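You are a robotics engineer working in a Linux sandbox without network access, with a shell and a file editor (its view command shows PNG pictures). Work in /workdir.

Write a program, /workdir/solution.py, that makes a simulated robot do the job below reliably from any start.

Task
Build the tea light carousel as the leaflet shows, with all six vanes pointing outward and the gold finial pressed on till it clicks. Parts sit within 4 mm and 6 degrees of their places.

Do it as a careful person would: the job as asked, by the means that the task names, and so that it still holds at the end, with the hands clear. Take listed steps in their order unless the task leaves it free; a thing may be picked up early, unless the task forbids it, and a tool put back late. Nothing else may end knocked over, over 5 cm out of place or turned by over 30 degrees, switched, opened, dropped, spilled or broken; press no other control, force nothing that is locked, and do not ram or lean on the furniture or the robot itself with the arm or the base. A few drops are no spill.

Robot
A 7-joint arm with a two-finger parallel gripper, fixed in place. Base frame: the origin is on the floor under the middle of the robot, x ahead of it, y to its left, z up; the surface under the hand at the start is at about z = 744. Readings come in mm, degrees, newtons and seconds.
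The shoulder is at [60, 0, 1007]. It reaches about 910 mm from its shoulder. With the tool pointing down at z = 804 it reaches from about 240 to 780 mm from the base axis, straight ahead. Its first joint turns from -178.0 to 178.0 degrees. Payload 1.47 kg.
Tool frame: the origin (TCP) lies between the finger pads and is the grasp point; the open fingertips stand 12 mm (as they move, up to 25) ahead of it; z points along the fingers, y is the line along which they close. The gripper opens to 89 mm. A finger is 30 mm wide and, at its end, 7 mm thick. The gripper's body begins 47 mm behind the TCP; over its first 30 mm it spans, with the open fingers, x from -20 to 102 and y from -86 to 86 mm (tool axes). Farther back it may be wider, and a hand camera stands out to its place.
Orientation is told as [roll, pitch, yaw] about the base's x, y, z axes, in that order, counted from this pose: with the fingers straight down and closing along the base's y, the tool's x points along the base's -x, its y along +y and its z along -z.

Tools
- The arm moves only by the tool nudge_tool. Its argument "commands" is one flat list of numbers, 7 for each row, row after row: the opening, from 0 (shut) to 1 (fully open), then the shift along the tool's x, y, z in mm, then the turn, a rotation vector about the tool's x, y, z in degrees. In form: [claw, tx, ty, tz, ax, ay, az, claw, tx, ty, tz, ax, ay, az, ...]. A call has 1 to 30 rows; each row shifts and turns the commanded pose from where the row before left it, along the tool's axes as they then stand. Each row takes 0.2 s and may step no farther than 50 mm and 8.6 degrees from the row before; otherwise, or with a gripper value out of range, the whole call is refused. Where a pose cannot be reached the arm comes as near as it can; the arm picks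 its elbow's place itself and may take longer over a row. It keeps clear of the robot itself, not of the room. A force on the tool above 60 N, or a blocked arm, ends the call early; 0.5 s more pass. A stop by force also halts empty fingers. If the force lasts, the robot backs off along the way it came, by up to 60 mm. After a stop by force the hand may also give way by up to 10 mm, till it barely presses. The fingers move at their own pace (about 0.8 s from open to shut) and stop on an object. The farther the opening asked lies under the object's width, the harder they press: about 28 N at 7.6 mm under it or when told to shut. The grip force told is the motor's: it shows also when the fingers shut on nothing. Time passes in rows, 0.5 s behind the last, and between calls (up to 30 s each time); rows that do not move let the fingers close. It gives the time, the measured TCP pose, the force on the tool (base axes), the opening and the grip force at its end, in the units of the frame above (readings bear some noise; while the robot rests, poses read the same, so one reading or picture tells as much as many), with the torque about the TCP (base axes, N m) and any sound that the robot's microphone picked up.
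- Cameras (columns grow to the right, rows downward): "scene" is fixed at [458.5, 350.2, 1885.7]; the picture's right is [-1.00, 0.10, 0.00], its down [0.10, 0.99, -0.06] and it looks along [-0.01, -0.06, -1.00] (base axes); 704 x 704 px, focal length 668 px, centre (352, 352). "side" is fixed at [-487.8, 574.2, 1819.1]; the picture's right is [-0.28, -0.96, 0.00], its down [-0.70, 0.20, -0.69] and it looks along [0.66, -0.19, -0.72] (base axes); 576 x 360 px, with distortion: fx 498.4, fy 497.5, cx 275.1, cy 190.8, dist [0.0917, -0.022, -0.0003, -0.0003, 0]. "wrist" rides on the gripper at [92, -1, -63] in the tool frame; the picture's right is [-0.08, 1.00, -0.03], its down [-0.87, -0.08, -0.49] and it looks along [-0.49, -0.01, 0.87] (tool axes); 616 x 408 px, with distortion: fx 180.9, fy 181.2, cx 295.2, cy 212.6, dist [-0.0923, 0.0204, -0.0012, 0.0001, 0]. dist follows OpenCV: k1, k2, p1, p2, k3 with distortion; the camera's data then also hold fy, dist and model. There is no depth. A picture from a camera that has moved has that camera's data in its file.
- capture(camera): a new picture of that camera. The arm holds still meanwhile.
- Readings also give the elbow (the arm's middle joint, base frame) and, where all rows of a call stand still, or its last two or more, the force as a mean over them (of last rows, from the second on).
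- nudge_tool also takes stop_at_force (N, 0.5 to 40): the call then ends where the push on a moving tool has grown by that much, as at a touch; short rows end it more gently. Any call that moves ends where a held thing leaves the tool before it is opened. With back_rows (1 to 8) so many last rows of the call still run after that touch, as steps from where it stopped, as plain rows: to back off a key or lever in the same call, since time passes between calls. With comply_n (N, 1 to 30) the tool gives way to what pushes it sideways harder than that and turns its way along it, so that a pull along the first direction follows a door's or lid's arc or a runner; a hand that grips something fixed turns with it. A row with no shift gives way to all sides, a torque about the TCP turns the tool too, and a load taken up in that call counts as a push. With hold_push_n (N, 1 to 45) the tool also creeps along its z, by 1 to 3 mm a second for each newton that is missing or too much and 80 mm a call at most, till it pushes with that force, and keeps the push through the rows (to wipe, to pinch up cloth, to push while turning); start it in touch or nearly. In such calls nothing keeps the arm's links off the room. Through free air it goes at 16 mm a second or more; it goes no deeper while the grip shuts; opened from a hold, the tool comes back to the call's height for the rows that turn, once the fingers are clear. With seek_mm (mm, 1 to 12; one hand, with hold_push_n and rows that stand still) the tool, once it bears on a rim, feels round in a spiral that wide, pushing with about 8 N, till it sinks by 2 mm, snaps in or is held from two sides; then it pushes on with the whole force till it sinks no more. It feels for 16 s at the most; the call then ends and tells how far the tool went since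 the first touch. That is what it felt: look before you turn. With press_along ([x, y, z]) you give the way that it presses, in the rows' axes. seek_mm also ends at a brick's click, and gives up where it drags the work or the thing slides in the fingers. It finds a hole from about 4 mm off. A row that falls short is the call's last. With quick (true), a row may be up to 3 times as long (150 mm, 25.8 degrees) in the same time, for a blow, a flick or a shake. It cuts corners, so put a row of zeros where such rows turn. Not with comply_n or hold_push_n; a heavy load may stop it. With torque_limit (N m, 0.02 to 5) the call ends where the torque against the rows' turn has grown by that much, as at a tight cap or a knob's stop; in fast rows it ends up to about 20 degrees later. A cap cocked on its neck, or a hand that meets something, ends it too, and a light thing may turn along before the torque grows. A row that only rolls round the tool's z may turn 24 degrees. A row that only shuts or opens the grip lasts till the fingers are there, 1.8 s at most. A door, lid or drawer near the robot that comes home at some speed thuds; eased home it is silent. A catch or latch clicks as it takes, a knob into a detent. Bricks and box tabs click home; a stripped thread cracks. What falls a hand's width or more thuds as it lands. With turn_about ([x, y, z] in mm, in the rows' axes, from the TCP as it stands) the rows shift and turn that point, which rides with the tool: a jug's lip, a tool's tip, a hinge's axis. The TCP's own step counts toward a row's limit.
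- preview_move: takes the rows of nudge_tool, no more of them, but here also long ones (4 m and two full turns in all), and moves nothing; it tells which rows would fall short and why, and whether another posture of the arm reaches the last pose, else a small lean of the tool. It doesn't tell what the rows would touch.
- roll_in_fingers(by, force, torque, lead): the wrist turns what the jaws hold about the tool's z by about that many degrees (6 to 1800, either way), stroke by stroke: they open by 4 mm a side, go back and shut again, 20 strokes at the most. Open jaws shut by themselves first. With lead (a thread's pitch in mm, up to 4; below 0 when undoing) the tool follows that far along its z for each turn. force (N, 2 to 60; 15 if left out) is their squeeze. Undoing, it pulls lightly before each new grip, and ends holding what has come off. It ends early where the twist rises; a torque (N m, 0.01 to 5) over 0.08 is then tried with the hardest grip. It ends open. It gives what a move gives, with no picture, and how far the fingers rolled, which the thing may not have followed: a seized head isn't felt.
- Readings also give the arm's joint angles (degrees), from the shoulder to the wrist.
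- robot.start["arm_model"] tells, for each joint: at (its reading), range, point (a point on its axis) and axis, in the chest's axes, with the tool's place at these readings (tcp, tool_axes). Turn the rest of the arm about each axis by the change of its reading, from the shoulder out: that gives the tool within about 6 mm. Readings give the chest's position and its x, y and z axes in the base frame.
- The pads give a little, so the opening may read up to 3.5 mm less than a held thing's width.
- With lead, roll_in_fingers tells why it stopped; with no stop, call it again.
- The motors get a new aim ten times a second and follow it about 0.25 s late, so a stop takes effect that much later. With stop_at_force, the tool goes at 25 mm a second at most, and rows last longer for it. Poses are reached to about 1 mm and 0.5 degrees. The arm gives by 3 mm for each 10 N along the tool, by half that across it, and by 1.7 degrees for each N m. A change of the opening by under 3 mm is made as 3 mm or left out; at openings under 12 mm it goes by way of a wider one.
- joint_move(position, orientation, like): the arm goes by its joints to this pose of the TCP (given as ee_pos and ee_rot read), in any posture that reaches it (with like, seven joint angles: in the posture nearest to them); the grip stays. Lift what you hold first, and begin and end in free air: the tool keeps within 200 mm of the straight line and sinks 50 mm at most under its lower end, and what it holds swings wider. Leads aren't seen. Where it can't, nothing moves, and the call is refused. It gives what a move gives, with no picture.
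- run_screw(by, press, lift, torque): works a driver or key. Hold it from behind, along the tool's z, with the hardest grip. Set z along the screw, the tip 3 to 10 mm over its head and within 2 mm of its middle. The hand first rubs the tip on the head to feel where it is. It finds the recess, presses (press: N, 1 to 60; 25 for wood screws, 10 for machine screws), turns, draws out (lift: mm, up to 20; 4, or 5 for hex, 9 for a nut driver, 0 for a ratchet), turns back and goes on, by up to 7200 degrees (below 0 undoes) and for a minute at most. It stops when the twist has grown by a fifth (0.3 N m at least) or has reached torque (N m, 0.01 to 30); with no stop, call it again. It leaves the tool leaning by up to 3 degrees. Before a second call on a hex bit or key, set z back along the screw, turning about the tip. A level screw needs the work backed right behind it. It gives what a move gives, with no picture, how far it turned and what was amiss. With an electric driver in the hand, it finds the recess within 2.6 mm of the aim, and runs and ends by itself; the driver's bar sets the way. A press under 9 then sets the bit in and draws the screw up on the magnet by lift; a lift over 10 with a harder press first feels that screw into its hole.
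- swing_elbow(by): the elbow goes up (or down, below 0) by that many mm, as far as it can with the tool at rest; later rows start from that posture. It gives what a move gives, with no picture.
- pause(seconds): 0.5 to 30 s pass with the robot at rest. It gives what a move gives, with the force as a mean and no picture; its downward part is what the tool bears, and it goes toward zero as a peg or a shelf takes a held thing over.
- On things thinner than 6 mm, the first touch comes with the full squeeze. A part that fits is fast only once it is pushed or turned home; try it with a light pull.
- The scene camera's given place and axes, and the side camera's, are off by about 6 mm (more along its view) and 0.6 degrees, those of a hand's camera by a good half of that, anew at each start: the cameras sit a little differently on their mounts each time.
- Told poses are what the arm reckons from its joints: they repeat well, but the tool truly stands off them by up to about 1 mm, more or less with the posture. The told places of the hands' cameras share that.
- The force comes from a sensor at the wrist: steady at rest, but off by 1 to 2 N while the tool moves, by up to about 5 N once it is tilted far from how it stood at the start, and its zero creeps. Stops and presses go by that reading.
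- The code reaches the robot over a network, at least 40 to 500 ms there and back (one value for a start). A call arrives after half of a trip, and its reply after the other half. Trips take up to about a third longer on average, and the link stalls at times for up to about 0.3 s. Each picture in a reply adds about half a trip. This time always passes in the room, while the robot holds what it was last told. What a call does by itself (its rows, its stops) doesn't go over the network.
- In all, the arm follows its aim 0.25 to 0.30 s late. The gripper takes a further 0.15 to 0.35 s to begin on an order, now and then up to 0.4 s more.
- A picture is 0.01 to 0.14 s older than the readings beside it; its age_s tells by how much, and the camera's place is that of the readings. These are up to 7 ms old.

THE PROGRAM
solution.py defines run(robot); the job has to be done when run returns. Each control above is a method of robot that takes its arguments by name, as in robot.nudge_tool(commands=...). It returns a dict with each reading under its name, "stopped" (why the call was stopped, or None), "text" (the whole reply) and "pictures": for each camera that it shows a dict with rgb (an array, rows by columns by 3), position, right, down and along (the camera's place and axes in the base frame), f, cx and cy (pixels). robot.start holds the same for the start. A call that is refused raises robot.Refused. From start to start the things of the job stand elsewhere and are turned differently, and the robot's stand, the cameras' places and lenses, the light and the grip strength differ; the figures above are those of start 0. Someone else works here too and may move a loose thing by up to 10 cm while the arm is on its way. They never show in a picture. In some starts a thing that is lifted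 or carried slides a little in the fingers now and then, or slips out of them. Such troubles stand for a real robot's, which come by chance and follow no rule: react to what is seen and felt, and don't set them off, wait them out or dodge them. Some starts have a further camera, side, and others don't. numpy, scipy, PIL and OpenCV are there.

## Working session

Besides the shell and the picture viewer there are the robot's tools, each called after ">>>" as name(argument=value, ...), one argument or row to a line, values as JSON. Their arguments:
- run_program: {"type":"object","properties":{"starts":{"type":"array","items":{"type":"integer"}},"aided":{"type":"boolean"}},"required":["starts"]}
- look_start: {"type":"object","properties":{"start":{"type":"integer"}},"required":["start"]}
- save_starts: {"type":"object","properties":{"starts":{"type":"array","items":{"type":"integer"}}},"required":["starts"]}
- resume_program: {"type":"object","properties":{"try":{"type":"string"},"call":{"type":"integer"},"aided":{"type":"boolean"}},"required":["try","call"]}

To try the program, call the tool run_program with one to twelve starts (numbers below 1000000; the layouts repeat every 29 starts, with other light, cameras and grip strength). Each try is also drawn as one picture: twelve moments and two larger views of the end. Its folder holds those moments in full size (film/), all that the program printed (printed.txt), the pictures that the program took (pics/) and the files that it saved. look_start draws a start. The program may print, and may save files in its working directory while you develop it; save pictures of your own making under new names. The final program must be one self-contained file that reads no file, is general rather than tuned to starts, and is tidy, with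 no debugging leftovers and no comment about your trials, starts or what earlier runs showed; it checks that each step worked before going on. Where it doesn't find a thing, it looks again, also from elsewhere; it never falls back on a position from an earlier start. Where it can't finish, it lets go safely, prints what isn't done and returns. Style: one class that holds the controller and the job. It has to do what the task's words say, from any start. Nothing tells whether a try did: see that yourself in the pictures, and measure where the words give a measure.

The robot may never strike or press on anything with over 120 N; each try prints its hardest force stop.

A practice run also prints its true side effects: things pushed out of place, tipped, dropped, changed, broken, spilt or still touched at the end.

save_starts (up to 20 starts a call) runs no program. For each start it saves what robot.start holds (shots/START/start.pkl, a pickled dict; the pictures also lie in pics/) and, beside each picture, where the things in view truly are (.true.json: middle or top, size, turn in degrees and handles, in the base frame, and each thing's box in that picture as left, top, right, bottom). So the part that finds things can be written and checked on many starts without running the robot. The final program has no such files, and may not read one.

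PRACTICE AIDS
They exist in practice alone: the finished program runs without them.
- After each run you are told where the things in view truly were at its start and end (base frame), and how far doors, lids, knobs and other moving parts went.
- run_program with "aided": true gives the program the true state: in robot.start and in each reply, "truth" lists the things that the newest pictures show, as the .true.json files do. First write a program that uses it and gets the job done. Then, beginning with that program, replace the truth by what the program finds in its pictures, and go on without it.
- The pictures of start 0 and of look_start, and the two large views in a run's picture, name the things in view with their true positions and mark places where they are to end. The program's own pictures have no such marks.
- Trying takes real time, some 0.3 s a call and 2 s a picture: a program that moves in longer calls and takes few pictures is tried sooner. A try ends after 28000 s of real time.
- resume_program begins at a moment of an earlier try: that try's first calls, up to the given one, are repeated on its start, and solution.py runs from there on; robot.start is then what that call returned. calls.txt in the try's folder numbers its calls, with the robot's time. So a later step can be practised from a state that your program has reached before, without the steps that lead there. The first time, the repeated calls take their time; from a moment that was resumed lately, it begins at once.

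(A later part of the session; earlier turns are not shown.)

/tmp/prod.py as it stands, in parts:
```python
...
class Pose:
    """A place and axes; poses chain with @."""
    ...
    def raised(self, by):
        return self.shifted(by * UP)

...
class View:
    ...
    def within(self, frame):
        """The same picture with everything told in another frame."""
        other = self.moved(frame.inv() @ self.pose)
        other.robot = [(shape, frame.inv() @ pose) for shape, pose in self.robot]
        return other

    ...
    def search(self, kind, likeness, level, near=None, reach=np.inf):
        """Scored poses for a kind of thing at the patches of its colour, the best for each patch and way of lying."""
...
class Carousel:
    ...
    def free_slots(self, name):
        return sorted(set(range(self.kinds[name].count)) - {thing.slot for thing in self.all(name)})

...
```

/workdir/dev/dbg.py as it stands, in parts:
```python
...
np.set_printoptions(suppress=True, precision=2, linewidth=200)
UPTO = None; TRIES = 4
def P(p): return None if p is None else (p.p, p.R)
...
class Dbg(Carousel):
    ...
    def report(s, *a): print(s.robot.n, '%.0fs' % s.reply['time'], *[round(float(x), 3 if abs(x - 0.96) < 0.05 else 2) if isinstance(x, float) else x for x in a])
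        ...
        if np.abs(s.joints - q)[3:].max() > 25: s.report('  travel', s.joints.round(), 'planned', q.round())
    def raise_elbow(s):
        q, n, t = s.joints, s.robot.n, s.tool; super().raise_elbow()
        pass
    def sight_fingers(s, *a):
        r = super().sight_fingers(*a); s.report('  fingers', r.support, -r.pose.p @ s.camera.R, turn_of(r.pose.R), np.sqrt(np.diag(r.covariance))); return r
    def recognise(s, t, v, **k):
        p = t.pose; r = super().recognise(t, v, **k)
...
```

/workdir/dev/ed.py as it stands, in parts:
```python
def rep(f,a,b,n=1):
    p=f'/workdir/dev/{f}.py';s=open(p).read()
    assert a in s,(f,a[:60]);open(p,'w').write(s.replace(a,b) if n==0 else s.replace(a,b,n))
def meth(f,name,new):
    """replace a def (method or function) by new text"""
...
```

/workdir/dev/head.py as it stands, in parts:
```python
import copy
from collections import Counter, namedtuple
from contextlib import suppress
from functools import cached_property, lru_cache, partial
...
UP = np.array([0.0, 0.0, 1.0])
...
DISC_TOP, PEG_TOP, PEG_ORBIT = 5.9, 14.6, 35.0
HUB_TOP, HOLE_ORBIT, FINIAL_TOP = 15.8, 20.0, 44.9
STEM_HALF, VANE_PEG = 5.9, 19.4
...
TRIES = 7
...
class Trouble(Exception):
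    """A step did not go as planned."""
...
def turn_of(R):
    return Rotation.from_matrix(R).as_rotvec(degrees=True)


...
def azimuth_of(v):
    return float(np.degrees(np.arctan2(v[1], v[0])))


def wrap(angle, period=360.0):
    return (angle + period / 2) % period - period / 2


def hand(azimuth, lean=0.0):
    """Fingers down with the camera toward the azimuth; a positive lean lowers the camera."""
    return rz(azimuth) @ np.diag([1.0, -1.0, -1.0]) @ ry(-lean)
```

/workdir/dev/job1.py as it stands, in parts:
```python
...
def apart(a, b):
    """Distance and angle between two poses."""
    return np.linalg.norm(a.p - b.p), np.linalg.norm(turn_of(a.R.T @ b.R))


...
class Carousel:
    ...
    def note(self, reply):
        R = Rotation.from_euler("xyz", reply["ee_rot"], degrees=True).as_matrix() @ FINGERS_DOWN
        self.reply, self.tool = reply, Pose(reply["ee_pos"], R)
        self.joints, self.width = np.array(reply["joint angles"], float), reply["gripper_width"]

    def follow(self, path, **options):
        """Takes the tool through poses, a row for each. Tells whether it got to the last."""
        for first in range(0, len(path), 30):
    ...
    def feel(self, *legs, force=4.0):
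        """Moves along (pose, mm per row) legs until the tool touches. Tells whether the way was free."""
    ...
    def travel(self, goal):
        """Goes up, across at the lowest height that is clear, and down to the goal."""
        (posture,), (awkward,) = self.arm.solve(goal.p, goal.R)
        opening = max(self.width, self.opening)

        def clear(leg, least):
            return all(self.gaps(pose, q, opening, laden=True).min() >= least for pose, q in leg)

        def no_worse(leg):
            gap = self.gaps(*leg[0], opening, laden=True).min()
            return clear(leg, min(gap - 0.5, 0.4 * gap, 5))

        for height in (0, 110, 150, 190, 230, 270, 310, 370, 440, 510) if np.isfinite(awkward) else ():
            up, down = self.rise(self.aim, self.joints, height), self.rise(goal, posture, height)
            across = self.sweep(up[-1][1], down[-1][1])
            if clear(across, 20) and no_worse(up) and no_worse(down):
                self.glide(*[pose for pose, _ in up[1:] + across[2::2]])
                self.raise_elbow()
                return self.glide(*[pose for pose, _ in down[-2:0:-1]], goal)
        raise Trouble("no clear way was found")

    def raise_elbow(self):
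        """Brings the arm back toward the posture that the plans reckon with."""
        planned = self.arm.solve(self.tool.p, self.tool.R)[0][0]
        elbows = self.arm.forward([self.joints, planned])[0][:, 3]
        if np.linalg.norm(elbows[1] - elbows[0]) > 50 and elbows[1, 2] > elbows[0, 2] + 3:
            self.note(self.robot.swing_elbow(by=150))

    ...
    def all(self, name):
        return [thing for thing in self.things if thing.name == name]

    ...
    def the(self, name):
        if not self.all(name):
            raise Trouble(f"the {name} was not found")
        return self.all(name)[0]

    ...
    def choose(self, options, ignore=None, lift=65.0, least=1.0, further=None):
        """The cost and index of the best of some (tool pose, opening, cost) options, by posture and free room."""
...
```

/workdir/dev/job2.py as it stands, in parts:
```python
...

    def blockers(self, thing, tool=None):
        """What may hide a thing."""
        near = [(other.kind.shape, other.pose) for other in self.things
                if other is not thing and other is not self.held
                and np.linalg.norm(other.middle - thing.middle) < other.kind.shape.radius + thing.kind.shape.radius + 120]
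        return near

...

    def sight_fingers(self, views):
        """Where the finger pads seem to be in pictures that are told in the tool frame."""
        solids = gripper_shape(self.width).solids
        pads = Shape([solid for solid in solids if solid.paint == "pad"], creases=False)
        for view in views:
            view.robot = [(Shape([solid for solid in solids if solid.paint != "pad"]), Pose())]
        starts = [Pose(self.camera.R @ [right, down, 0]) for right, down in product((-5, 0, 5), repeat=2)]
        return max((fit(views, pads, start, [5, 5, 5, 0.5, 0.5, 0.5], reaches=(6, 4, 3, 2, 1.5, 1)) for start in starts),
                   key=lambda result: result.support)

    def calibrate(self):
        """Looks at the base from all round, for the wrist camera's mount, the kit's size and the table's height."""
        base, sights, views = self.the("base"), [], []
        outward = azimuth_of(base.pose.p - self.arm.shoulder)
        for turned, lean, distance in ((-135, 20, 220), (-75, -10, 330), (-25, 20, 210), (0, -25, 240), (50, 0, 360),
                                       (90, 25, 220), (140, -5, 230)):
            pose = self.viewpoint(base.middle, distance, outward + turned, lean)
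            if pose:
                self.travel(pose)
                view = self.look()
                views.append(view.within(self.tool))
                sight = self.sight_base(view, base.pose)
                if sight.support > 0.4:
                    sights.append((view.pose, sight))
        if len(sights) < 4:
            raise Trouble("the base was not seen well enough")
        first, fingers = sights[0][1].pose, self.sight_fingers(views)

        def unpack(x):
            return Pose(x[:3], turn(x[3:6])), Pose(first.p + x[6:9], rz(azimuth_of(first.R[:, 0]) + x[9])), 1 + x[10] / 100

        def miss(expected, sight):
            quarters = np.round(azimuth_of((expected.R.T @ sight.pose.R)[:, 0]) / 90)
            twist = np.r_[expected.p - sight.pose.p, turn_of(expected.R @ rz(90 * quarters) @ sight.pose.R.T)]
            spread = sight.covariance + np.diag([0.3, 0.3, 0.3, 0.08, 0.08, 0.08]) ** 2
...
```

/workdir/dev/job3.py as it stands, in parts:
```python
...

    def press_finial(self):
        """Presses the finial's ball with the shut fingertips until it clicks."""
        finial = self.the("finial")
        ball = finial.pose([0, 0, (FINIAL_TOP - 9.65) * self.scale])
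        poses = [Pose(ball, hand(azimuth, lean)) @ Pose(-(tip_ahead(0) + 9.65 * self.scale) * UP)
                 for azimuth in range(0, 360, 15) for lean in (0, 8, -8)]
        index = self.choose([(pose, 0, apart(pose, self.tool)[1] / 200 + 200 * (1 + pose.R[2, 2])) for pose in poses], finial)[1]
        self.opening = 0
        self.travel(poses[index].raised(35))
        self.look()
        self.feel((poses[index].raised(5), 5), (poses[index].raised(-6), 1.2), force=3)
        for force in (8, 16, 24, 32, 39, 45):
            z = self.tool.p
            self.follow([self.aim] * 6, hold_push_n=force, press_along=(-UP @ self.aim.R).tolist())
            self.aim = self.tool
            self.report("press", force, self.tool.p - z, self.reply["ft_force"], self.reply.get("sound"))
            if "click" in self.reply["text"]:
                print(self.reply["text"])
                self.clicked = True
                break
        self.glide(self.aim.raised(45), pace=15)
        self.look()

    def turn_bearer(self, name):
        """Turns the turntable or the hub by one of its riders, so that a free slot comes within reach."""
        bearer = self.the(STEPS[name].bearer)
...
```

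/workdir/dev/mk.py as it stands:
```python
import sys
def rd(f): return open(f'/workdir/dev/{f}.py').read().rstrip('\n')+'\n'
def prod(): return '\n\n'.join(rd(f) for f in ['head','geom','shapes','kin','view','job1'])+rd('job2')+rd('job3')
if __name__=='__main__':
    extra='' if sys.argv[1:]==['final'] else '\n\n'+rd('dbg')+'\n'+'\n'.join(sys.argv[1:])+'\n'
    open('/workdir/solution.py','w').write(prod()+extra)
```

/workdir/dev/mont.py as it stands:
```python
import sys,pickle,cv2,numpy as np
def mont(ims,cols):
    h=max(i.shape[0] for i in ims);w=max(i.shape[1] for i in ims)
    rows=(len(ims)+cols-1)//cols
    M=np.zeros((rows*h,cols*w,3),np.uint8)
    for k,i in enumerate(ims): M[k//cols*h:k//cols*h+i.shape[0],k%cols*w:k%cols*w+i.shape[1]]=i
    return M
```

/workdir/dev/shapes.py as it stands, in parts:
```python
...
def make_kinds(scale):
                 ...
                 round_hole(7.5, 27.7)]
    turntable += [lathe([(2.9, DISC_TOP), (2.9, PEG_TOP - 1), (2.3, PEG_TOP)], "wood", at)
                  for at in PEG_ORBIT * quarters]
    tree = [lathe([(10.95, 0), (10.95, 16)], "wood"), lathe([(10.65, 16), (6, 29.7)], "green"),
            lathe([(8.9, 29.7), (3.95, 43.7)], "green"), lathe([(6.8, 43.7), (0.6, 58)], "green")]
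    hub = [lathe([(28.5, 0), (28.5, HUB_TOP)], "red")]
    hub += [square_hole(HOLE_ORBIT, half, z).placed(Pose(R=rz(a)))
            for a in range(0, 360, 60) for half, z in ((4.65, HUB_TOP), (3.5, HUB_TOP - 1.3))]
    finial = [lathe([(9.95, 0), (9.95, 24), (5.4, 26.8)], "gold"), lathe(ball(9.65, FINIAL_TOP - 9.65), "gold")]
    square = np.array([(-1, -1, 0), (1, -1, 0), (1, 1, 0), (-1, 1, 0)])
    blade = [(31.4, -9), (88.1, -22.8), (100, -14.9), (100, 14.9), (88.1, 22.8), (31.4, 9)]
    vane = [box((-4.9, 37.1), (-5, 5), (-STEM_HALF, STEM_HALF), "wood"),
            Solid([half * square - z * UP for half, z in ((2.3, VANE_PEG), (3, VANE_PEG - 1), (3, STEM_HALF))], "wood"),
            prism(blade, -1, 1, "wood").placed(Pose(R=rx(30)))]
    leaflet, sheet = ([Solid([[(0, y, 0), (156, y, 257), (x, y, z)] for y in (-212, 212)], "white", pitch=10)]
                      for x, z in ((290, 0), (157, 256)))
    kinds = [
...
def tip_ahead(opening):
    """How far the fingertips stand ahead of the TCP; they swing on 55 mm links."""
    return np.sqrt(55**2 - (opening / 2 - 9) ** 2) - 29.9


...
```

```bash
cd /workdir && cat dev/q dev/p dev/x dev/ed.py dev/tl.py; ls runs; ls runs/012_start0 | head; ./dev/q 012 | cut -c1-220 | head -150
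```

```text
#!/usr/bin/env python3
# short digest of runs: q [run numbers]
import sys,glob,re
ds=sorted(glob.glob('/workdir/runs/%s*'%(sys.argv[1] if sys.argv[1:] else sorted(glob.glob('/workdir/runs/*'))[-1].split('/')[-1][:3])))
for d in ds:
    print('##',d.split('/')[-1]);part=''
    for l in open(d+'/printed.txt'):
        l=re.sub(r' +',' ',l.rstrip());l=re.sub(r'^(\d+) \d+s',r'\1',l);w=l.split()
        if not w: continue
        nums=[float(x) for x in re.findall(r'-?\d+\.?\d*',l)];k=w[1] if len(w)>1 and w[0].isdigit() else w[0]
        if k=='=====': part=w[2][:4];continue
        if k=='!' and 'touch []' in l: continue
        if k=='sight' and nums[1]>0.55 or k=='fingers' and 'F' in l or k=='survey' and '{}' in l: continue
        if k=='plan' and w[2]=='True': continue
        if k=='recognise' and 'True' in l and nums[1]>0.7 and abs(nums[5])+abs(nums[6])<8: continue
        if k=='feel' and ('True' in l or abs(nums[3])<2.8): continue
        if k=='inhand' and max(map(abs,nums[1:7]))<2: continue
        if k=='bearer' and max(map(abs,nums[1:7]))<2: continue
        if k=='seat' and nums[1]>0.5 and max(map(abs,nums[2:8]))<2: continue
        print(part,l[:170])
#!/bin/bash
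d=$(ls -d /workdir/runs/${1:-*}* | tail -1); echo $d; grep -v '^ *$' $d/printed.txt
#!/bin/bash
cd /workdir; export OMP_NUM_THREADS=1
python3 -c "exec(open('/workdir/dev/tl.py').read())
$1"
def rep(f,a,b,n=1):
    p=f'/workdir/dev/{f}.py';s=open(p).read()
    assert a in s,(f,a[:60]);open(p,'w').write(s.replace(a,b) if n==0 else s.replace(a,b,n))
def meth(f,name,new):
    """replace a def (method or function) by new text"""
    import re
    p=f'/workdir/dev/{f}.py';s=open(p).read()
    m=re.search(r'^( *)def '+name+r'\(',s,re.M);assert m,name
    e=re.search(r'\n\n+(?= {0,%d}\S)'%len(m.group(1)),s[m.start():])
    end=m.start()+e.start() if e else len(s.rstrip('\n'))
    open(p,'w').write(s[:m.start()]+new.strip('\n')+s[end:])
import sys,pickle,json
sys.path.insert(0,'/workdir/dev')
from mont import mont
import mk
open('/tmp/prod.py','w').write(mk.prod());exec(compile(mk.prod(),'/tmp/prod.py','exec'))
np.set_printoptions(suppress=True,precision=2,linewidth=200)
def rect(v,o,a,b,ra,rb,k=4,grid=10,gain=1):
    A,Bb=np.meshgrid(np.arange(ra[0],ra[1],1/k),np.arange(rb[1],rb[0],-1/k))
    px=v.project(o+A[...,None]*a+Bb[...,None]*b).astype(np.float32)
    im=cv2.remap(v.rgb,px[...,0],px[...,1],cv2.INTER_CUBIC)
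    im=(255*(np.clip(im,0,255)/255)**gain).astype(np.uint8)[:,:,::-1].copy()
    for x in range(int(np.ceil(ra[0]/grid))*grid,ra[1],grid):
        for y in range(int(np.ceil(rb[0]/grid))*grid,rb[1],grid):
            cv2.circle(im,(int((x-ra[0])*k),int((rb[1]-y)*k)),1,(255,255,0) if x and y else (255,0,255),-1)
    st=grid*int(np.ceil(35/(grid*k)))
    for x in range(int(np.ceil(ra[0]/st))*st,ra[1],st): cv2.putText(im,str(x),(int((x-ra[0])*k)-8,im.shape[0]-3),0,0.35,(0,255,255))
    for y in range(int(np.ceil(rb[0]/st))*st,rb[1],st): cv2.putText(im,str(y),(0,int((rb[1]-y)*k)+4),0,0.35,(0,255,255))
    return im
def V(d): return View(list(d['pictures'].values())[0])
import glob
exec(open('/workdir/dev/dbg.py').read())
class Run:
    def __init__(s,n):
        s.d=sorted(glob.glob('/workdir/runs/%03d_start%s'%(n if isinstance(n,tuple) else (n,'*'))))[-1];s.L={}
        with open(s.d+'/log.pkl','rb') as f:
            try:
                while 1: e=pickle.load(f);s.L[e['n']]=e
            except EOFError: pass
        s.start=pickle.load(open(s.d+'/start.pkl','rb'));s.n=0
        s.files=[f for f in sorted(glob.glob(s.d+'/pics/*.png'),key=lambda f:int(f.split('/')[-1].split('_')[0]))][-len(s.L):]
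    def at(s,n,when='before',cls=None):
        e=s.L[n];j=(cls or Dbg)(s);j.restore(e[when]);s.n=n
        f=f"{s.d}/pics/{n:03d}_{e['cam']}.png"
        if not os.path.exists(f) or np.abs(np.array(json.load(open(f[:-3]+'json'))['position'])-e['pic']['position']).max()>0.11: f=s.files[list(s.L).index(n)]
        v=View(dict(e['pic'],rgb=cv2.imread(f)[:,:,::-1]));told=v.pose
        v=v.moved(v.pose@U(e['before']['mounts'][e['cam']]));v.told=told;v.robot=[(gripper_shape(round(j.width)),j.tool)]
        return j,v
def overlay(v,items,c,half,size=460,gain=0.8):
    k=size/(2*half);c=np.array(c,float);M=np.array([[k,0,size/2-k*c[0]],[0,k,size/2-k*c[1]]])
    im=cv2.warpAffine(v.rgb,M,(size,size),flags=cv2.INTER_CUBIC);im=(255*(np.clip(im,0,255)/255)**gain).astype(np.uint8)[:,:,::-1].copy()
    for i,(sh,p) in enumerate(items):
        for q in (v.project(p(sh.edges[sh.seen_edges(p,v,items[:i]+items[i+1:]),0]))@M[:,:2].T+M[:,2]).round().astype(int):
            if (q>=0).all() and (q<size-1).all(): im[q[1],q[0]:q[0]+2]=(255,255,0)
    return im
def show(r,ns,size=400,cols=4,when='after',what=None,mm=None):
    R=Run(r);ims=[]
    for n in ns:
        j,v=R.at(n,when);items=[(t.kind.shape,j.tool@j.in_hand if t is j.held else t.pose) for t in j.things]+v.robot
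        T=[t for t in j.things if t.name==what] if what else j.things
        if R.L[n]['cam']=='scene' and not what: c,half=v.size/2,v.size[0]/2
        else:
            pt=(j.tool@j.in_hand).p if j.held and not what else min(T,key=lambda t:np.linalg.norm(t.middle-j.tool([0,0,50]))).middle
            c,half=v.project(pt),min((mm or 55)*v.pixels_per_mm(pt),300)
        im=overlay(v,items,c,half,size);cv2.putText(im,str(n),(3,14),0,0.5,(0,255,255));ims.append(im)
    cv2.imwrite('/workdir/v/a.png',mont(ims,min(cols,len(ims))))
COL=dict(table=(40,70,40),green=(0,255,0),red=(0,0,255),wood=(255,128,0),brown=(128,0,128),gold=(0,255,255),white=(255,255,255),grey=(90,90,90))
def lab(v): return np.array(list(COL.values()),np.uint8)[np.dstack([v.paints[k] for k in COL]).argmax(2)]
def built(j,upto,tt=0,hb=0,skip=None):
    base=j.the('base');out=azimuth_of(base.pose.p-j.arm.shoulder)
    for name in STEPS:
        for slot in j.free_slots(name):
            if name==upto and (skip is None or slot==skip): continue
            p=j.seat_pose(name,slot)
            if name in('turntable','hub'): p=Pose(p.p,rz(out+(tt if name=='turntable' else hb)))
            t=Thing(j.kinds[name],p);t.bearer,t.slot=j.the(STEPS[name].bearer),slot;j.things.append(t)
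        if name==upto: break
002_start0
003_start4
004_start4
005_start0
006_start4
007_start4
008_start4
009_start4
010_start4
011_start0
011_start4
012_start0
012_start1
012_start2
calls.txt
film
film.png
log.pkl
pics
printed.txt
solution.py
start.pkl
## 012_start0
 27 fingers 0.45 [-1.37 1.87 -1.48] [-0.35 -3.57 -0.07] [0.05 0.04 0.06 0.07 0.15 0.12]
 31 calibrated 0.965 745.32 [441.86 252.69 745.32] -16.06 [-2.61 1.04 -4.54 0.12 0.21 -0.02] [-7.93 9.37 1.05 -0. 0. 0.08]
tea tea light (4 to go): the tea light is not where it was seen.
tea 104 feel False off [0.29 0.45 3.86] F [-0.6, 0.0, 1.0]
fini 281 plan False 6.12 az -17 z [-0.25 0.08 -0.97] gc 3.0 cpu 0.2
fini 284 plan False 6.07 az -17 z [-0.25 0.07 -0.97] gc 3.0 cpu 0.2
fini 319 feel False off [0.45 0.22 6.5 ] F [-0.7, 0.6, 1.3]
fini 320 press 8 [ 0.1 0.5 -0.4] [-0.6, 0.5, 7.6] None
fini 321 press 16 [ 1.9 0.4 -0.3] [-0.6, 0.6, 15.9] None
fini  ! 322 ['heard: snap'] [-0.4, 0.3, 24.1]
fini 322 press 24 [ 0.8 1. -1. ] [-0.4, 0.3, 24.1] None
fini 323 press 32 [ 1.1 0.9 -0.3] [-1.7, -0.7, 32.1] None
fini 324 press 39 [0.7 0.4 0.2] [-2.5, -1.2, 39.0] None
fini 325 press 45 [ 0.1 0.2 -0.1] [-2.7, -1.4, 44.5] None
fini pressing the finial on: the arm did not get through (out of reach).
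fini 335 feel False off [0.05 0.32 5.5 ] F [-0.7, 0.4, 0.9]
fini 336 press 8 [ 0.5 0.1 -0.5] [-0.6, 0.5, 7.9] None
fini 337 press 16 [ 1.5 1.3 -0.3] [-0.5, 0.3, 16.8] None
fini 338 press 24 [ 1.1 0.4 -0.1] [-0.5, 0.7, 24.0] None
fini 339 press 32 [1.5 0.5 0. ] [-1.4, 0.0, 31.8] None
fini 340 press 39 [ 0.6 0.7 -0.3] [-2.3, -1.0, 39.4] None
fini 341 press 45 [ 0.5 0.7 -0.1] [-3.2, -1.9, 45.3] None
fini pressing the finial on: the arm did not get through (out of reach).
fini 351 feel False off [-0.35 0.62 5.5 ] F [-0.6, 0.5, 0.8]
fini 352 press 8 [ 0.4 0.1 -0.5] [-0.7, 0.6, 7.9] None
fini 353 press 16 [ 1.7 0.8 -0.3] [-0.4, 0.5, 16.9] None
fini 354 press 24 [ 1.2 1.3 -0.1] [-0.8, 0.5, 24.1] None
fini 355 press 32 [0.7 0.3 0. ] [-0.7, 0.1, 32.7] None
fini 356 press 39 [ 0.6 0.3 -0.4] [-2.1, -0.7, 39.0] None
fini 357 press 45 [ 0.5 0.5 -0.1] [-3.2, -1.5, 45.2] None
fini pressing the finial on: the arm did not get through (out of reach).
fini 367 feel False off [-0.05 0.32 5.4 ] F [-0.4, 0.9, 0.9]
fini 368 press 8 [ 0.9 0.4 -0.4] [-0.7, 0.9, 8.2] None
fini 369 press 16 [ 1.3 0.8 -0.4] [-0.4, 0.9, 15.8] None
fini 370 press 24 [ 1. 0.5 -0.2] [-0.5, 0.9, 23.5] None
fini 371 press 32 [1. 0.8 0. ] [-1.5, 0.2, 31.9] None
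fini 372 press 39 [ 0.4 0.3 -0.1] [-2.2, -0.3, 37.9] None
fini 373 press 45 [1. 0.5 0.2] [-3.3, -1.4, 44.6] None
fini pressing the finial on: the arm did not get through (out of reach).
fini Not done: pressing the finial on and the steps after it.
fini END pressing the finial on cpu 69 real 836
## 012_start1
 25 fingers 0.54 [ 0.7 -1.28 3.77] [-0.15 -0.31 0.07] [0.05 0.07 0.09 0.11 0.23 0.14]
 29 calibrated 0.981 743.1 [491.56 110.97 743.1 ] 36.68 [-0.31 -0.86 1.02 0.05 0.18 -0.25] [ 3.57 2.64 -2.65 0. -0.08 -0.24]
tea 50 feel False off [-0.05 0.12 2.98] F [0.6, 0.3, -0.4]
spin 138 seat 0.76 [-0.01 0.43 -2.12] [-0.36 0.04 -1.02]
turn turntable (1 to go): the turntable is not where it was seen.
turn 174 feel False off [-0.78 0.89 9.55] F [1.0, 0.3, -0.4]
hub 266 recognise vane {'reach': 12} False 0.03 [592. 413. 761.] [0. 0. 0.] 0.86
hub hub (1 to go): the spindle is not where it was.
fini 332 feel False off [ 0.03 -0.02 6.38] F [-0.3, 1.1, -0.2]
fini 333 press 8 [ 1.4 0.1 -0.5] [-0.2, 1.0, 8.3] None
fini 334 press 16 [ 1.1 0.7 -0.4] [0.1, 1.1, 15.5] None
fini  ! 335 ['heard: snap'] [-0.4, 0.8, 23.1]
fini 335 press 24 [ 1.1 0.2 -1.2] [-0.4, 0.8, 23.1] None
fini 336 press 32 [ 1. 0.3 -0.2] [-2.1, 0.7, 32.3] None
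fini 337 press 39 [0.8 0. 0.1] [-3.5, 0.7, 40.4] None
fini 338 press 45 [ 0.3 0.1 -0.1] [-3.0, 0.2, 44.5] None
fini pressing the finial on: the arm did not get through (out of reach).
fini 348 feel False off [0.13 0.08 5.08] F [-0.3, 1.3, 0.1]
fini 349 press 8 [ 1.1 -0.1 -0.4] [-0.1, 1.1, 7.7] None
fini 350 press 16 [1.6 1.1 0. ] [-0.3, 0.9, 15.6] None
fini 351 press 24 [1.2 0.1 0. ] [-0.3, 1.0, 24.5] None
fini 352 press 32 [ 1. -0.2 -0.3] [-1.3, 0.8, 31.2] None
fini 353 press 39 [ 0.6 0.2 -0.4] [-1.9, 0.7, 38.5] None
fini 354 press 45 [0.5 0.6 0.1] [-2.5, 0.5, 45.5] None
fini pressing the finial on: the arm did not get through (out of reach).
fini 364 feel False off [0.13 0.58 4.98] F [0.0, 1.4, 0.3]
fini 365 press 8 [ 1.3 -0.4 0. ] [-0.2, 0.9, 7.6] None
fini 366 press 16 [ 1. 0.9 -0.2] [-0.1, 1.1, 16.2] None
fini 367 press 24 [ 1.3 0.3 -0.4] [-0.3, 1.1, 23.2] None
fini 368 press 32 [ 0.8 0. -0.2] [-0.4, 1.2, 31.7] None
fini 369 press 39 [0.4 0.6 0. ] [-1.3, 0.8, 38.9] None
fini 370 press 45 [ 1.2 -0.1 0. ] [-2.5, 0.5, 44.8] None
fini pressing the finial on: the arm did not get through (out of reach).
fini 380 feel False off [ 0.33 -0.62 5.08] F [0.2, 1.5, 0.0]
fini 381 press 8 [ 0.7 1.1 -0.3] [0.2, 1.2, 7.7] None
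fini 382 press 16 [ 2. 0. -0.4] [0.2, 1.1, 16.2] None
fini 383 press 24 [ 1. -0.1 -0.2] [0.6, 1.5, 24.4] None
fini 384 press 32 [ 1. 0.4 -0.3] [-0.8, 0.7, 31.7] None
fini 385 press 39 [0.6 0.5 0.1] [-1.5, 0.4, 39.1] None
fini 386 press 45 [ 0.5 -0.2 -0.1] [-2.3, 0.3, 46.4] None
fini pressing the finial on: the arm did not get through (out of reach).
fini Not done: pressing the finial on and the steps after it.
fini END pressing the finial on cpu 69 real 822
## 012_start2
 6 sight 0.54 [526.92 -97.41 734.93] [ -0.02 -0.01 -15.53]
 25 fingers 0.52 [ 0.3 1.35 -5.43] [-0.51 -2.85 -0.34] [0.05 0.04 0.07 0.07 0.15 0.11]
 30 calibrated 0.943 745.42 [ 518.13 -103.47 745.42] -15.51 [-0.46 0.69 -7.7 -0.14 0.06 0.02] [-4.68 0.41 0.56 -0. 0.06 0.53]
tea 59 recognise tea light {} True 0.7 [ 319. -387. 745.] [-0.95 -0.01 0. ] 1.0
tea 59 recognise tree {'reach': 12} False 0.49 [ 433. -348. 745.] [0. 0. 0.] 1.0
tea 59 recognise tree {'reach': 12} False 0.49 [ 363. -348. 745.] [0. 0. 0.] 1.0
tea 69 inhand True [-1.71 0.21 1.04] [ 0.31 -2.5 -0.24] w 35.5
tea 77 seat 0.66 [ 0.47 -0.13 1.98] [-0.52 2.4 0.25]
tea 101 recognise tea light {} True 0.65 [ 575. -538. 745.] [-1.68 -0.95 0. ] 1.0
tea 116 feel False off [ 0.1 -0.25 3.63] F [-0.1, 0.0, 0.3]
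tea 119 seat 0.74 [ 0.14 -0.06 2.27] [1.12 0.77 0.02]
spin 122 recognise tree {'reach': 12} False 0.49 [ 433. -348. 745.] [0. 0. 0.] 1.0
tree 166 recognise tree {} True 0.61 [ 312. -142. 745.] [ 0.24 -0.35 -0. ] 1.0
tree 172 inhand True [ 1.38 -0.05 0.04] [-0.27 4.46 -0.42] w 20.4
tree 187 recognise tree {} True 0.66 [ 363. -349. 745.] [-0.75 -0.61 -0. ] 1.0
tree 193 inhand True [-0.53 -0.75 2.35] [ 0.89 3.54 -0.87] w 20.9
tree 208 recognise tree {} True 0.68 [ 432. -350. 745.] [ 0.36 -0.33 -0. ] 1.0
fini 297 feel False off [ 0.62 -0.16 6.38] F [-0.5, 0.3, 0.4]
fini 298 press 8 [ 0.8 0.2 -0.4] [-0.1, 0.1, 8.0] None
fini 299 press 16 [ 1.5 -0.4 -0.5] [-0.4, 0.3, 16.4] None
fini  ! 300 ['heard: snap'] [-0.4, 0.1, 23.3]
fini 300 press 24 [ 1.4 -0.2 -1.1] [-0.4, 0.1, 23.3] None
fini 301 press 32 [ 1.2 -0.5 -0.1] [-1.9, 0.3, 32.9] None
fini 302 press 39 [-0.1 -0.8 -0.1] [-2.4, 0.5, 38.8] None
fini 303 press 45 [ 0.8 0.8 -0.1] [-3.6, 0.4, 45.7] None
fini pressing the finial on: the arm did not get through (out of reach).
fini 312 feel False off [ 0.32 -0.16 4.98] F [-0.4, 0.3, 0.1]
fini 313 press 8 [0.6 0. 0.1] [-0.3, -0.1, 8.0] None
fini 314 press 16 [ 1.5 -0.4 -0.5] [-0.1, 0.2, 16.2] None
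fini 315 press 24 [ 1.6 -0.6 0. ] [0.0, 0.1, 24.2] None
fini 316 press 32 [ 0.9 -0.1 -0.3] [-0.9, 0.2, 30.9] None
fini 317 press 39 [ 0.9 -0.3 0. ] [-2.4, 0.3, 39.5] None
fini 318 press 45 [ 1. -0.5 -0.4] [-3.9, 0.8, 44.6] None
fini pressing the finial on: the arm did not get through (out of reach).
fini 327 feel False off [0.92 0.34 5.28] F [-0.3, 0.3, 0.4]
fini 328 press 8 [ 0.3 -0.2 -0.3] [-0.1, 0.1, 8.1] None
fini 329 press 16 [ 1.6 -0.5 -0.4] [0.0, 0.0, 15.8] None
fini 330 press 24 [ 1.7 -0.6 -0.3] [0.1, 0.2, 23.7] None
fini 331 press 32 [0.8 0. 0. ] [-0.6, 0.4, 31.9] None
fini 332 press 39 [ 1.5 -0.4 0.2] [-2.1, 0.7, 39.0] None
fini 333 press 45 [ 0.5 0. -0.4] [-3.1, 1.0, 44.6] None
fini pressing the finial on: the arm did not get through (out of reach).
fini 342 feel False off [ 0.52 -0.36 5.28] F [-0.4, 0.1, 0.6]
fini 343 press 8 [ 0.9 0.1 -0.5] [-0.2, 0.2, 8.1] None
fini 344 press 16 [ 1. -0.4 0. ] [0.3, 0.2, 16.3] None
fini 345 press 24 [ 1.7 -0.5 -0.5] [-0.1, 0.5, 24.3] None
fini 346 press 32 [ 1.3 -0.4 -0.2] [-1.2, 0.1, 32.4] None
fini 347 press 39 [ 0.9 -0.2 0.1] [-2.6, 0.4, 39.1] None
fini 348 press 45 [ 0.7 -0.3 0. ] [-3.2, 0.5, 44.5] None
fini pressing the finial on: the arm did not get through (out of reach).
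fini Not done: pressing the finial on and the steps after it.
fini END pressing the finial on cpu 60 real 841
```

View /workdir/start0/pics/000_scene.png

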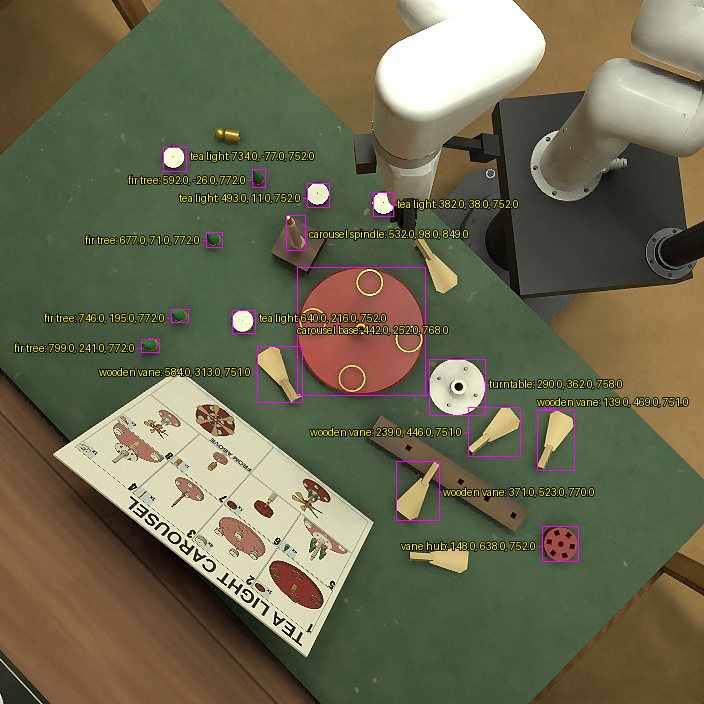

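```bash
cd /workdir && python3 - <<'E'
exec(open('dev/ed.py').read())
meth('job3','press_finial','''
    def press_finial(self):
        """Presses the finial's ball with the shut fingertips, harder and harder, until it clicks."""
        finial = self.the("finial")
        ball = finial.pose([0, 0, (FINIAL_TOP - BALL_RADIUS) * self.scale])
        outward = azimuth_of(ball - self.arm.shoulder)
        options = []
        for turned, lean in product(range(0, 360, 15), (0, 8, -8)):
            pose = Pose(ball, hand(outward + turned, lean)) @ Pose(-(tip_ahead(0) + BALL_RADIUS * self.scale) * UP)
            options.append((pose, 0, abs(wrap(turned, 180)) / 20 + abs(lean) / 4 + apart(pose, self.tool)[1] / 200))
        index = self.choose(options, finial)[1]
        if index is None:
            raise Trouble("the finial cannot be reached")
        pose, self.opening = options[index][0], 0
        self.travel(pose.raised(35))
        if self.feel((pose.raised(5), 5), (pose.raised(-6), 1.2), force=3):
            raise Trouble("the finial is not on the hub")
        for force in (10, 18, 26, 34, 40, 45):
            if not self.clicked:
                self.follow([self.aim] * 6, hold_push_n=force, press_along=(-UP @ self.aim.R).tolist())
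        self.follow([self.aim.raised(by) for by in (10, 20, 30, 45, 45, 45)])
        self.aim = self.tool
        if not self.clicked:
            raise Trouble("the finial did not click")
''')
rep('head','HUB_TOP, HOLE_ORBIT, FINIAL_TOP = 15.8, 20.0, 44.9','HUB_TOP, HOLE_ORBIT, FINIAL_TOP, BALL_RADIUS = 15.8, 20.0, 44.9, 9.65')
rep('shapes','ball(9.65, FINIAL_TOP - 9.65)','ball(BALL_RADIUS, FINIAL_TOP - BALL_RADIUS)')
rep('job1','''reply["gripper_width"]
''','''reply["gripper_width"]
        if re.search(r"heard:.*(snap|click)", reply["text"]):
            self.clicked |= any(finial.bearer or finial is self.held for finial in self.all("finial"))
''')
rep('head','import copy\n','import copy\nimport re\n')
meth('job2','sight_fingers','@@@')
rep('job2','@@@\n\n','')
rep('job2','base, sights, views = self.the("base"), [], []','base, sights = self.the("base"), []')
rep('job2','                views.append(view.within(self.tool))\n','')
rep('job2','first, fingers = sights[0][1].pose, self.sight_fingers(views)','first = sights[0][1].pose')
meth('job2','blockers','''
    def blockers(self, thing):
        """What may hide a thing."""
        return [(other.kind.shape, other.pose) for other in self.things
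                if other is not thing and other is not self.held
                and np.linalg.norm(other.middle - thing.middle) < other.kind.shape.radius + thing.kind.shape.radius + 120]
''')
meth('dbg','raise_elbow','@@@') if 0 else None
rep('dbg','''    def raise_elbow(s):
        q, n, t = s.joints, s.robot.n, s.tool; super().raise_elbow()
        pass
    def sight_fingers(s, *a):
        r = super().sight_fingers(*a); s.report('  fingers', r.support, -r.pose.p @ s.camera.R, turn_of(r.pose.R), np.sqrt(np.diag(r.covariance))); return r
''','''    def free_slots(s, name): return [] if name in SKIP else super().free_slots(name)
''')
rep('dbg','UPTO = None; TRIES = 4','UPTO = None; TRIES = 4; SKIP = ()')
E
grep -n "text" runs/012_start0/calls.txt | head -3; sed -n 318,330p runs/012_start0/calls.txt | cut -c1-250; python3 - <<'E'
import pickle
d=pickle.load(open('/workdir/runs/012_start0/start.pkl','rb'));print(d['text'][:1500]);print(d.keys())
E
python3 dev/mk.py "SKIP=('tea light','tree','turntable')"
```

```text
318 600.5 s capture
319 604.0 s nudge_tool
320 605.9 s nudge_tool
321 607.9 s nudge_tool
322 609.8 s nudge_tool
323 611.8 s nudge_tool
324 613.7 s nudge_tool
325 615.6 s nudge_tool
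326 617.4 s nudge_tool
327 620.3 s nudge_tool
328 625.9 s nudge_tool
329 627.0 s swing_elbow
330 628.3 s nudge_tool
time: 0.0
ee_pos: [380.0, 93.5, 1059.4]
ee_rot: [0.1, 0.1, -0.1]
ft_force: [0.0, 0.0, 0.0]
ft_torque: [0.0, 0.0, 0.0]
gripper_width: 88.8
grip_force: 0.0
joint angles: [64.7, -37.2, -35.3, 127.5, -20.4, 84.6, -142.7]
elbow: [26.1, -142.0, 1266.1]
chest position: [-0.0, 0.1, 1007.0]
chest axes: [[1.0, -0.0005, 0.0], [0.0005, 1.0, 0.0], [0.0, 0.0, 1.0]]
dict_keys(['stopped', 'text', 'time', 'ee_pos', 'ee_rot', 'ft_force', 'ft_torque', 'gripper_width', 'grip_force', 'joint angles', 'elbow', 'chest position', 'chest axes', 'pictures', 'arm_model'])
```

>>> run_program(
  starts=[0,1,3],
)

```text
start 0: the program ran to its end; ended at 748 s after 389 calls; force stops 0; side effects: none; picture: runs/013_start0/film.png
truly, at the start (base frame, mm): carousel base middle [442.0, 252.0, 768.0], turned -61.0 degrees; tea light middle [382.0, 38.0, 752.0], turned -78.0 degrees; tea light middle [493.0, 11.0, 752.0], turned -113.0 degrees; tea light middle [734.0, -77.0, 752.0], turned -41.0 degrees; tea light middle [640.0, 216.0, 752.0], turned -46.0 degrees; carousel spindle middle [532.0, 98.0, 849.0], turned -13.0 degrees; turntable middle [290.0, 362.0, 758.0], turned -31.0 degrees; fir tree middle [746.0, 195.0, 772.0], turned -70.0 degrees; fir tree middle [799.0, 241.0, 772.0], turned 22.0 degrees; fir tree middle [677.0, 71.0, 772.0], turned -96.0 degrees; fir tree middle [592.0, -26.0, 772.0], turned -133.0 degrees; vane hub middle [148.0, 638.0, 752.0], turned 43.0 degrees; wooden vane middle [239.0, 446.0, 751.0], turned -147.0 degrees; wooden vane middle [139.0, 469.0, 751.0], turned -124.0 degrees; wooden vane middle [584.0, 313.0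, 751.0], turned -63.0 degrees; wooden vane middle [371.0, 523.0, 770.0], turned 52.0 degrees
truly, at the end (base frame, mm): carousel base middle [442.0, 252.0, 768.0], turned -61.0 degrees; tea light middle [382.0, 38.0, 752.0], turned -78.0 degrees; tea light middle [493.0, 11.0, 752.0], turned -113.0 degrees; tea light middle [734.0, -77.0, 752.0], turned -41.0 degrees; tea light middle [640.0, 216.0, 752.0], turned -46.0 degrees; carousel spindle middle [442.0, 253.0, 862.0], turned 51.0 degrees; turntable middle [290.0, 362.0, 758.0], turned -31.0 degrees; fir tree middle [746.0, 195.0, 772.0], turned -70.0 degrees; fir tree middle [799.0, 241.0, 772.0], turned 22.0 degrees; fir tree middle [677.0, 71.0, 772.0], turned -96.0 degrees; fir tree middle [592.0, -26.0, 772.0], turned -133.0 degrees; vane hub middle [443.0, 254.0, 940.0], turned 78.0 degrees; wooden vane middle [505.0, 274.0, 948.0], turned 18.0 degrees; wooden vane middle [457.0, 318.0, 947.0], turned 78.0 degrees; wooden vane middle [381.0, 235.0, 948.0], turned -162.0 degrees; wooden vane middle [395.0, 298.0, 947.0], turned 138.0 degrees

start 1: the program ran to its end; ended at 381 s after 206 calls; force stops 0; side effects: none; picture: runs/013_start1/film.png
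truly, at the start (base frame, mm): carousel base middle [492.0, 111.0, 767.0], turned -98.0 degrees; tea light middle [298.0, -192.0, 750.0], turned -135.0 degrees; tea light middle [429.0, -369.0, 750.0], turned -98.0 degrees; tea light middle [421.0, -276.0, 750.0], turned -154.0 degrees; tea light middle [601.0, -405.0, 750.0], turned -43.0 degrees; carousel spindle middle [449.0, -111.0, 849.0], turned -30.0 degrees; turntable middle [387.0, 374.0, 756.0], turned 145.0 degrees; fir tree middle [703.0, 152.0, 771.0], turned -23.0 degrees; fir tree middle [645.0, 85.0, 771.0], turned -85.0 degrees; fir tree middle [342.0, -288.0, 771.0], turned -164.0 degrees; fir tree middle [505.0, -294.0, 771.0], turned -105.0 degrees; vane hub middle [625.0, 605.0, 750.0], turned 86.0 degrees; wooden vane middle [665.0, 256.0, 749.0], turned 75.0 degrees; wooden vane middle [406.0, 571.0, 749.0], turned 123.0 degrees; wooden vane middle [610.0, 454.0, 749.0], turned 69.0 degrees; wooden vane middle [341.0, 195.0, 749.0], turned -85.0 degrees
truly, at the end (base frame, mm): carousel base middle [492.0, 111.0, 767.0], turned -98.0 degrees; tea light middle [298.0, -192.0, 750.0], turned -135.0 degrees; tea light middle [429.0, -369.0, 750.0], turned -98.0 degrees; tea light middle [421.0, -276.0, 750.0], turned -154.0 degrees; tea light middle [601.0, -405.0, 750.0], turned -43.0 degrees; carousel spindle middle [493.0, 111.0, 863.0], turned 44.0 degrees; turntable middle [387.0, 374.0, 756.0], turned 145.0 degrees; fir tree middle [703.0, 152.0, 771.0], turned -23.0 degrees; fir tree middle [645.0, 85.0, 771.0], turned -85.0 degrees; fir tree middle [342.0, -288.0, 771.0], turned -164.0 degrees; fir tree middle [505.0, -294.0, 771.0], turned -105.0 degrees; vane hub middle [495.0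, 111.0, 942.0], turned -100.0 degrees; wooden vane middle [665.0, 256.0, 749.0], turned 75.0 degrees; wooden vane middle [406.0, 571.0, 749.0], turned 123.0 degrees; wooden vane middle [610.0, 454.0, 749.0], turned 69.0 degrees; wooden vane middle [557.0, 133.0, 947.0], turned 20.0 degrees

start 3: the program ran to its end; ended at 555 s after 283 calls; force stops 0; side effects: none; picture: runs/013_start3/film.png
truly, at the start (base frame, mm): carousel base middle [273.0, 329.0, 755.0], turned -142.0 degrees; tea light middle [452.0, 183.0, 739.0], turned -180.0 degrees; tea light middle [517.0, 405.0, 739.0], turned -65.0 degrees; tea light middle [627.0, 448.0, 739.0], turned -89.0 degrees; tea light middle [759.0, 125.0, 739.0], turned 117.0 degrees; carousel spindle middle [494.0, 267.0, 837.0], turned 114.0 degrees; turntable middle [101.0, 470.0, 745.0], turned 169.0 degrees; fir tree middle [478.0, 496.0, 759.0], turned 76.0 degrees; fir tree middle [384.0, 161.0, 759.0], turned 8.0 degrees; fir tree middle [621.0, 246.0, 759.0], turned -80.0 degrees; fir tree middle [588.0, 324.0, 759.0], turned 24.0 degrees; vane hub middle [1.0, 499.0, 739.0], turned 59.0 degrees; wooden vane middle [126.0, 788.0, 738.0], turned 72.0 degrees; wooden vane middle [-78.0, 732.0, 738.0], turned 78.0 degrees; wooden vane middle [176.0, 677.0, 738.0], turned -108.0 degrees; wooden vane middle [-101.0, 586.0, 739.0], turned -116.0 degrees
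truly, at the end (base frame, mm): carousel base middle [273.0, 329.0, 755.0], turned -142.0 degrees; tea light middle [452.0, 183.0, 739.0], turned -180.0 degrees; tea light middle [517.0, 405.0, 739.0], turned -65.0 degrees; tea light middle [627.0, 448.0, 739.0], turned -89.0 degrees; tea light middle [759.0, 125.0, 739.0], turned 117.0 degrees; carousel spindle middle [274.0, 330.0, 850.0], turned -161.0 degrees; turntable middle [84.0, 414.0, 745.0], turned 169.0 degrees; fir tree middle [478.0, 496.0, 759.0], turned 76.0 degrees; fir tree middle [384.0, 161.0, 759.0], turned 8.0 degrees; fir tree middle [621.0, 246.0, 759.0], turned -80.0 degrees; fir tree middle [588.0, 324.0, 759.0], turned 24.0 degrees; vane hub middle [275.0, 331.0, 929.0], turned 77.0 degrees; wooden vane middle [126.0, 788.0, 738.0], turned 72.0 degrees; wooden vane middle [565.0, 127.0, 738.0], turned 0.0 degrees; wooden vane middle [212.0, 312.0, 937.0], turned -163.0 degrees; wooden vane middle [338.0, 350.0, 936.0], turned 17.0 degrees
```

```bash
cd /workdir && ./dev/q | cut -c1-200
```

```text
## 013_start0
 31 calibrated 0.965 745.35 [441.75 252.69 745.35] -16.11 [-2.41 1.11 -4.81 0.1 0.16 0.04] [-7.92 9.37 0.03 -0. 0.01 0.12]
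hub 78 seat 0.8 [1.05 1.43 2.2 ] [0.05 0.13 0.43]
fini 78 plan False 6.3 az -17 z [-0.25 0.08 -0.97] gc 3.0 cpu 0.2
fini 81 plan False 6.06 az -16 z [-0.25 0.07 -0.97] gc 3.0 cpu 0.2
fini 116 feel False off [-0.02 0.23 8.37] F [0.0, 0.3, 1.1]
fini  ! 118 ['heard: snap'] [-0.2, 0.2, 17.0]
vane 119 plan False 5.18 az 119 z [ 0.07 -0.16 -0.98] gc 4.2 cpu 0.2
vane 123 plan False 4.89 az 119 z [ 0.07 -0.16 -0.98] gc 4.2 cpu 0.1
vane 152 inhand True [ 4.02 -0.54 -3.25] [ 0.54 0.66 -0.47] w 10.8
vane 155 feel False off [ 0.73 0.75 16.94] F [0.2, 0.5, 1.5]
vane 160 inhand True [ 2.72 -0.24 -1.46] [-2.12 0.77 1.19] w 10.8
vane 163 feel False off [ 0.25 0.1 18.98] F [-0.1, 0.4, 1.1]
vane 165 feel False off [ 0.49 -0.45 18.98] F [-0.1, 0.7, 1.5]
vane 167 feel False off [ 0.31 0.44 18.08] F [-0.3, 0.3, 1.7]
vane 170 bearer [-0.27 0.12 3.88] [ 0.75 -0.11 0.93] tilt [ 0.06 -0.9 ]
vane 172 bearer [ 0.56 1.65 -2.44] [-0.12 -0.15 -0.63] tilt [-0.1 -0.78]
vane 175 feel False off [-0.14 0.59 18.91] F [-0.7, -0.2, 1.3]
vane 177 feel False off [ 0.77 0.51 18.71] F [-0.3, 0.6, 1.5]
vane 179 feel False off [-0.2 0.36 19.21] F [-0.1, 0.6, 2.2]
vane 181 feel False off [-0.36 -0.76 18.71] F [-0.3, 0.0, 1.6]
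vane vane (6 to go): the vane did not go in.
vane 188 feel False off [ 0.76 -0.29 6.1 ] F [-1.4, 0.2, 1.4]
vane 211 bearer [-0.11 0.43 0.49] [ 0.23 -0.02 2.21] tilt [0.21 0.65]
vane 215 inhand True [-4.28 -0.14 3.63] [-0.4 -0.33 0.81] w 10.8
vane 216 feel False off [ 0.92 0.64 10.33] F [-0.6, 0.7, 1.2]
vane 219 inhand True [ 4.91 0.13 -4.15] [-0.56 0.54 -0.63] w 10.8
vane 221 inhand True [ 5.25 -0.47 -4.69] [0.06 1.32 0. ] w 10.8
vane vane (6 to go): the hub is not where it was.
vane 228 feel False off [0.77 0.34 6.24] F [-1.9, 0.7, 1.3]
vane 249 bearer [ 1.38 2.09 -0.49] [-0.12 0.12 -0.46] tilt [0.35 0.49]
vane 278 seat 0.73 [ 0.47 -0.32 -0.33] [-0.52 2.94 0.08]
vane 313 bearer [ 0.61 -0.08 0.26] [ 0.29 -0.04 2.22] tilt [2.06 0.08]
vane 321 seat 0.73 [ 1.59 -0.12 -1.61] [-0.62 3.93 -0.12]
vane 321 plan False 12.91 az 119 z [-0.25 -0.14 -0.96] gc 2.8 cpu 0.1
vane 324 plan False 12.83 az 119 z [-0.25 -0.14 -0.96] gc 2.8 cpu 0.1
vane 353 feel False off [ 0.96 0.13 13.91] F [-0.8, 0.7, 1.3]
vane 364 seat 0.46 [ 0.88 -0.42 0.48] [0.23 3.63 0.92]
vane 386 seat 0.6 [ 0.69 -0.61 0.99] [-0.05 3.8 0.14]
vane END None cpu 65 real 718
## 013_start1
 29 calibrated 0.982 743.16 [491.5 110.93 743.16] 36.69 [-0.29 -0.61 0.6 0.07 0.18 -0.26] [ 3.59 2.56 -4.06 0. -0.08 -0.25]
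spin 54 seat 0.78 [ 0.12 0.35 -2.45] [-0.23 0.15 -0.69]
hub 56 travel [ 35. 64. 23. 55. -36. 31. 20.] planned [48. 62. -1. 57. -2. 27. 5.]
hub 57 recognise vane {'reach': 12} False 0.03 [592. 414. 761.] [0. 0. 0.] 0.86
hub hub (1 to go): the spindle is not where it was.
hub 95 feel False off [ 0.73 -0.01 4.23] F [0.0, 0.8, 0.5]
hub 98 seat 0.76 [ 0.08 -2.18 3.2 ] [0.32 0.07 0.23]
fini 119 seat 0.74 [0.51 0.49 2.65] [ 0.1 -1.44 0.24]
fini 122 feel False off [0.14 0.09 4.46] F [0.0, 1.0, 0.6]
fini  ! 125 ['heard: snap'] [-0.6, 0.7, 26.4]
vane 152 seat 0.45 [ 2.03 -0.86 -1.87] [ 2.29 -3.28 -0.78]
vane 155 recognise vane {} True 0.65 [ 591. -108. 761.] [4.66 5.53 0. ] 0.86
vane vane (5 to go): the fingers missed the vane.
vane 167 recognise vane {} True 0.7 [ 591. -106. 761.] [-8.39 -4.57 -0. ] 0.86
vane vane (5 to go): the fingers missed the vane.
vane 180 recognise vane {} True 0.7 [ 590. -106. 761.] [-8.3 -4.57 0. ] 0.86
vane vane (5 to go): the fingers missed the vane.
vane 193 recognise vane {} True 0.7 [ 590. -106. 761.] [-8.82 -4.37 0. ] 0.86
vane vane (5 to go): the fingers missed the vane.
vane Not done: vane (5 to go) and the steps after it.
vane END vane (5 to go) cpu 50 real 336
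## 013_start3
 31 calibrated 0.972 731.53 [272.95 328.63 731.53] -6.9 [ 1.53 -1.27 -6.27 0.03 0.32 -0.13] [ 1.22 2.66 4.08 0. -0.02 -0.14]
hub 58 travel [ 51. 26. 48. 119. -27. 46. 101.] planned [ 97. 18. 0. 120. 0. 42. 83.]
hub 59 recognise turntable {'reach': 12} False 0.11 [101. 470. 732.] [0. 0. 0.] 1.0
hub 75 feel False off [0.57 0.5 3.28] F [0.0, 0.4, 0.8]
hub 78 seat 0.81 [ 1.23 -0.22 2.05] [ 0.04 0.09 -0.02]
fini 102 feel False off [ 0.28 -0.02 6.54] F [0.0, 0.3, 0.9]
fini  ! 104 ['heard: snap'] [0.1, 0.3, 17.9]
vane 126 seat 0.44 [0.16 0.03 0.63] [-0.17 0.41 1.73]
vane 141 bearer [ 3.38 1.32 -0.43] [-0.44 0.43 3.48] tilt [-0.13 -0.2 ]
vane 149 seat 0.5 [ 1.95 -0.52 -0.46] [ 0.83 1.25 -0.77]
vane 171 seat 0.4 [ 0.47 1.03 -0.7 ] [-1.57 -1.85 0.14]
vane 184 bearer [ 0.93 -0.12 0.47] [0.46 0.35 3.3 ] tilt [1.88 2.17]
vane 192 seat 0.44 [ 0.27 -0.12 0.26] [-1.29 0.95 1.33]
vane 192 plan False 4.35 az 90 z [ 0.4 0.28 -0.87] gc 2.8 cpu 0.1
vane 195 plan False 4.11 az 90 z [ 0.4 0.28 -0.87] gc 2.8 cpu 0.1
vane 208 recognise turntable {'reach': 12} False 0.14 [101. 470. 732.] [0. 0. 0.] 1.0
vane 218 bearer [-0.97 0.1 -0.48] [ -0.86 -0.86 -30.55] tilt [1.74 1.38]
vane vane (2 to go): the hub is not where it was.
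vane 233 recognise block {'reach': 12} False 0.46 [492. 267. 732.] [0. 0. 0.] 1.0
vane 236 recognise block {'reach': 12} False 0.42 [492. 267. 732.] [0. 0. 0.] 1.0
vane vane (2 to go): the hub is not where it was.
vane 259 recognise block {'reach': 12} False 0.48 [492. 267. 732.] [0. 0. 0.] 1.0
vane 262 recognise block {'reach': 12} False 0.43 [492. 267. 732.] [0. 0. 0.] 1.0
vane vane (2 to go): the hub is not where it was.
vane Not done: vane (2 to go) and the steps after it.
vane END vane (2 to go) cpu 48 real 497
```

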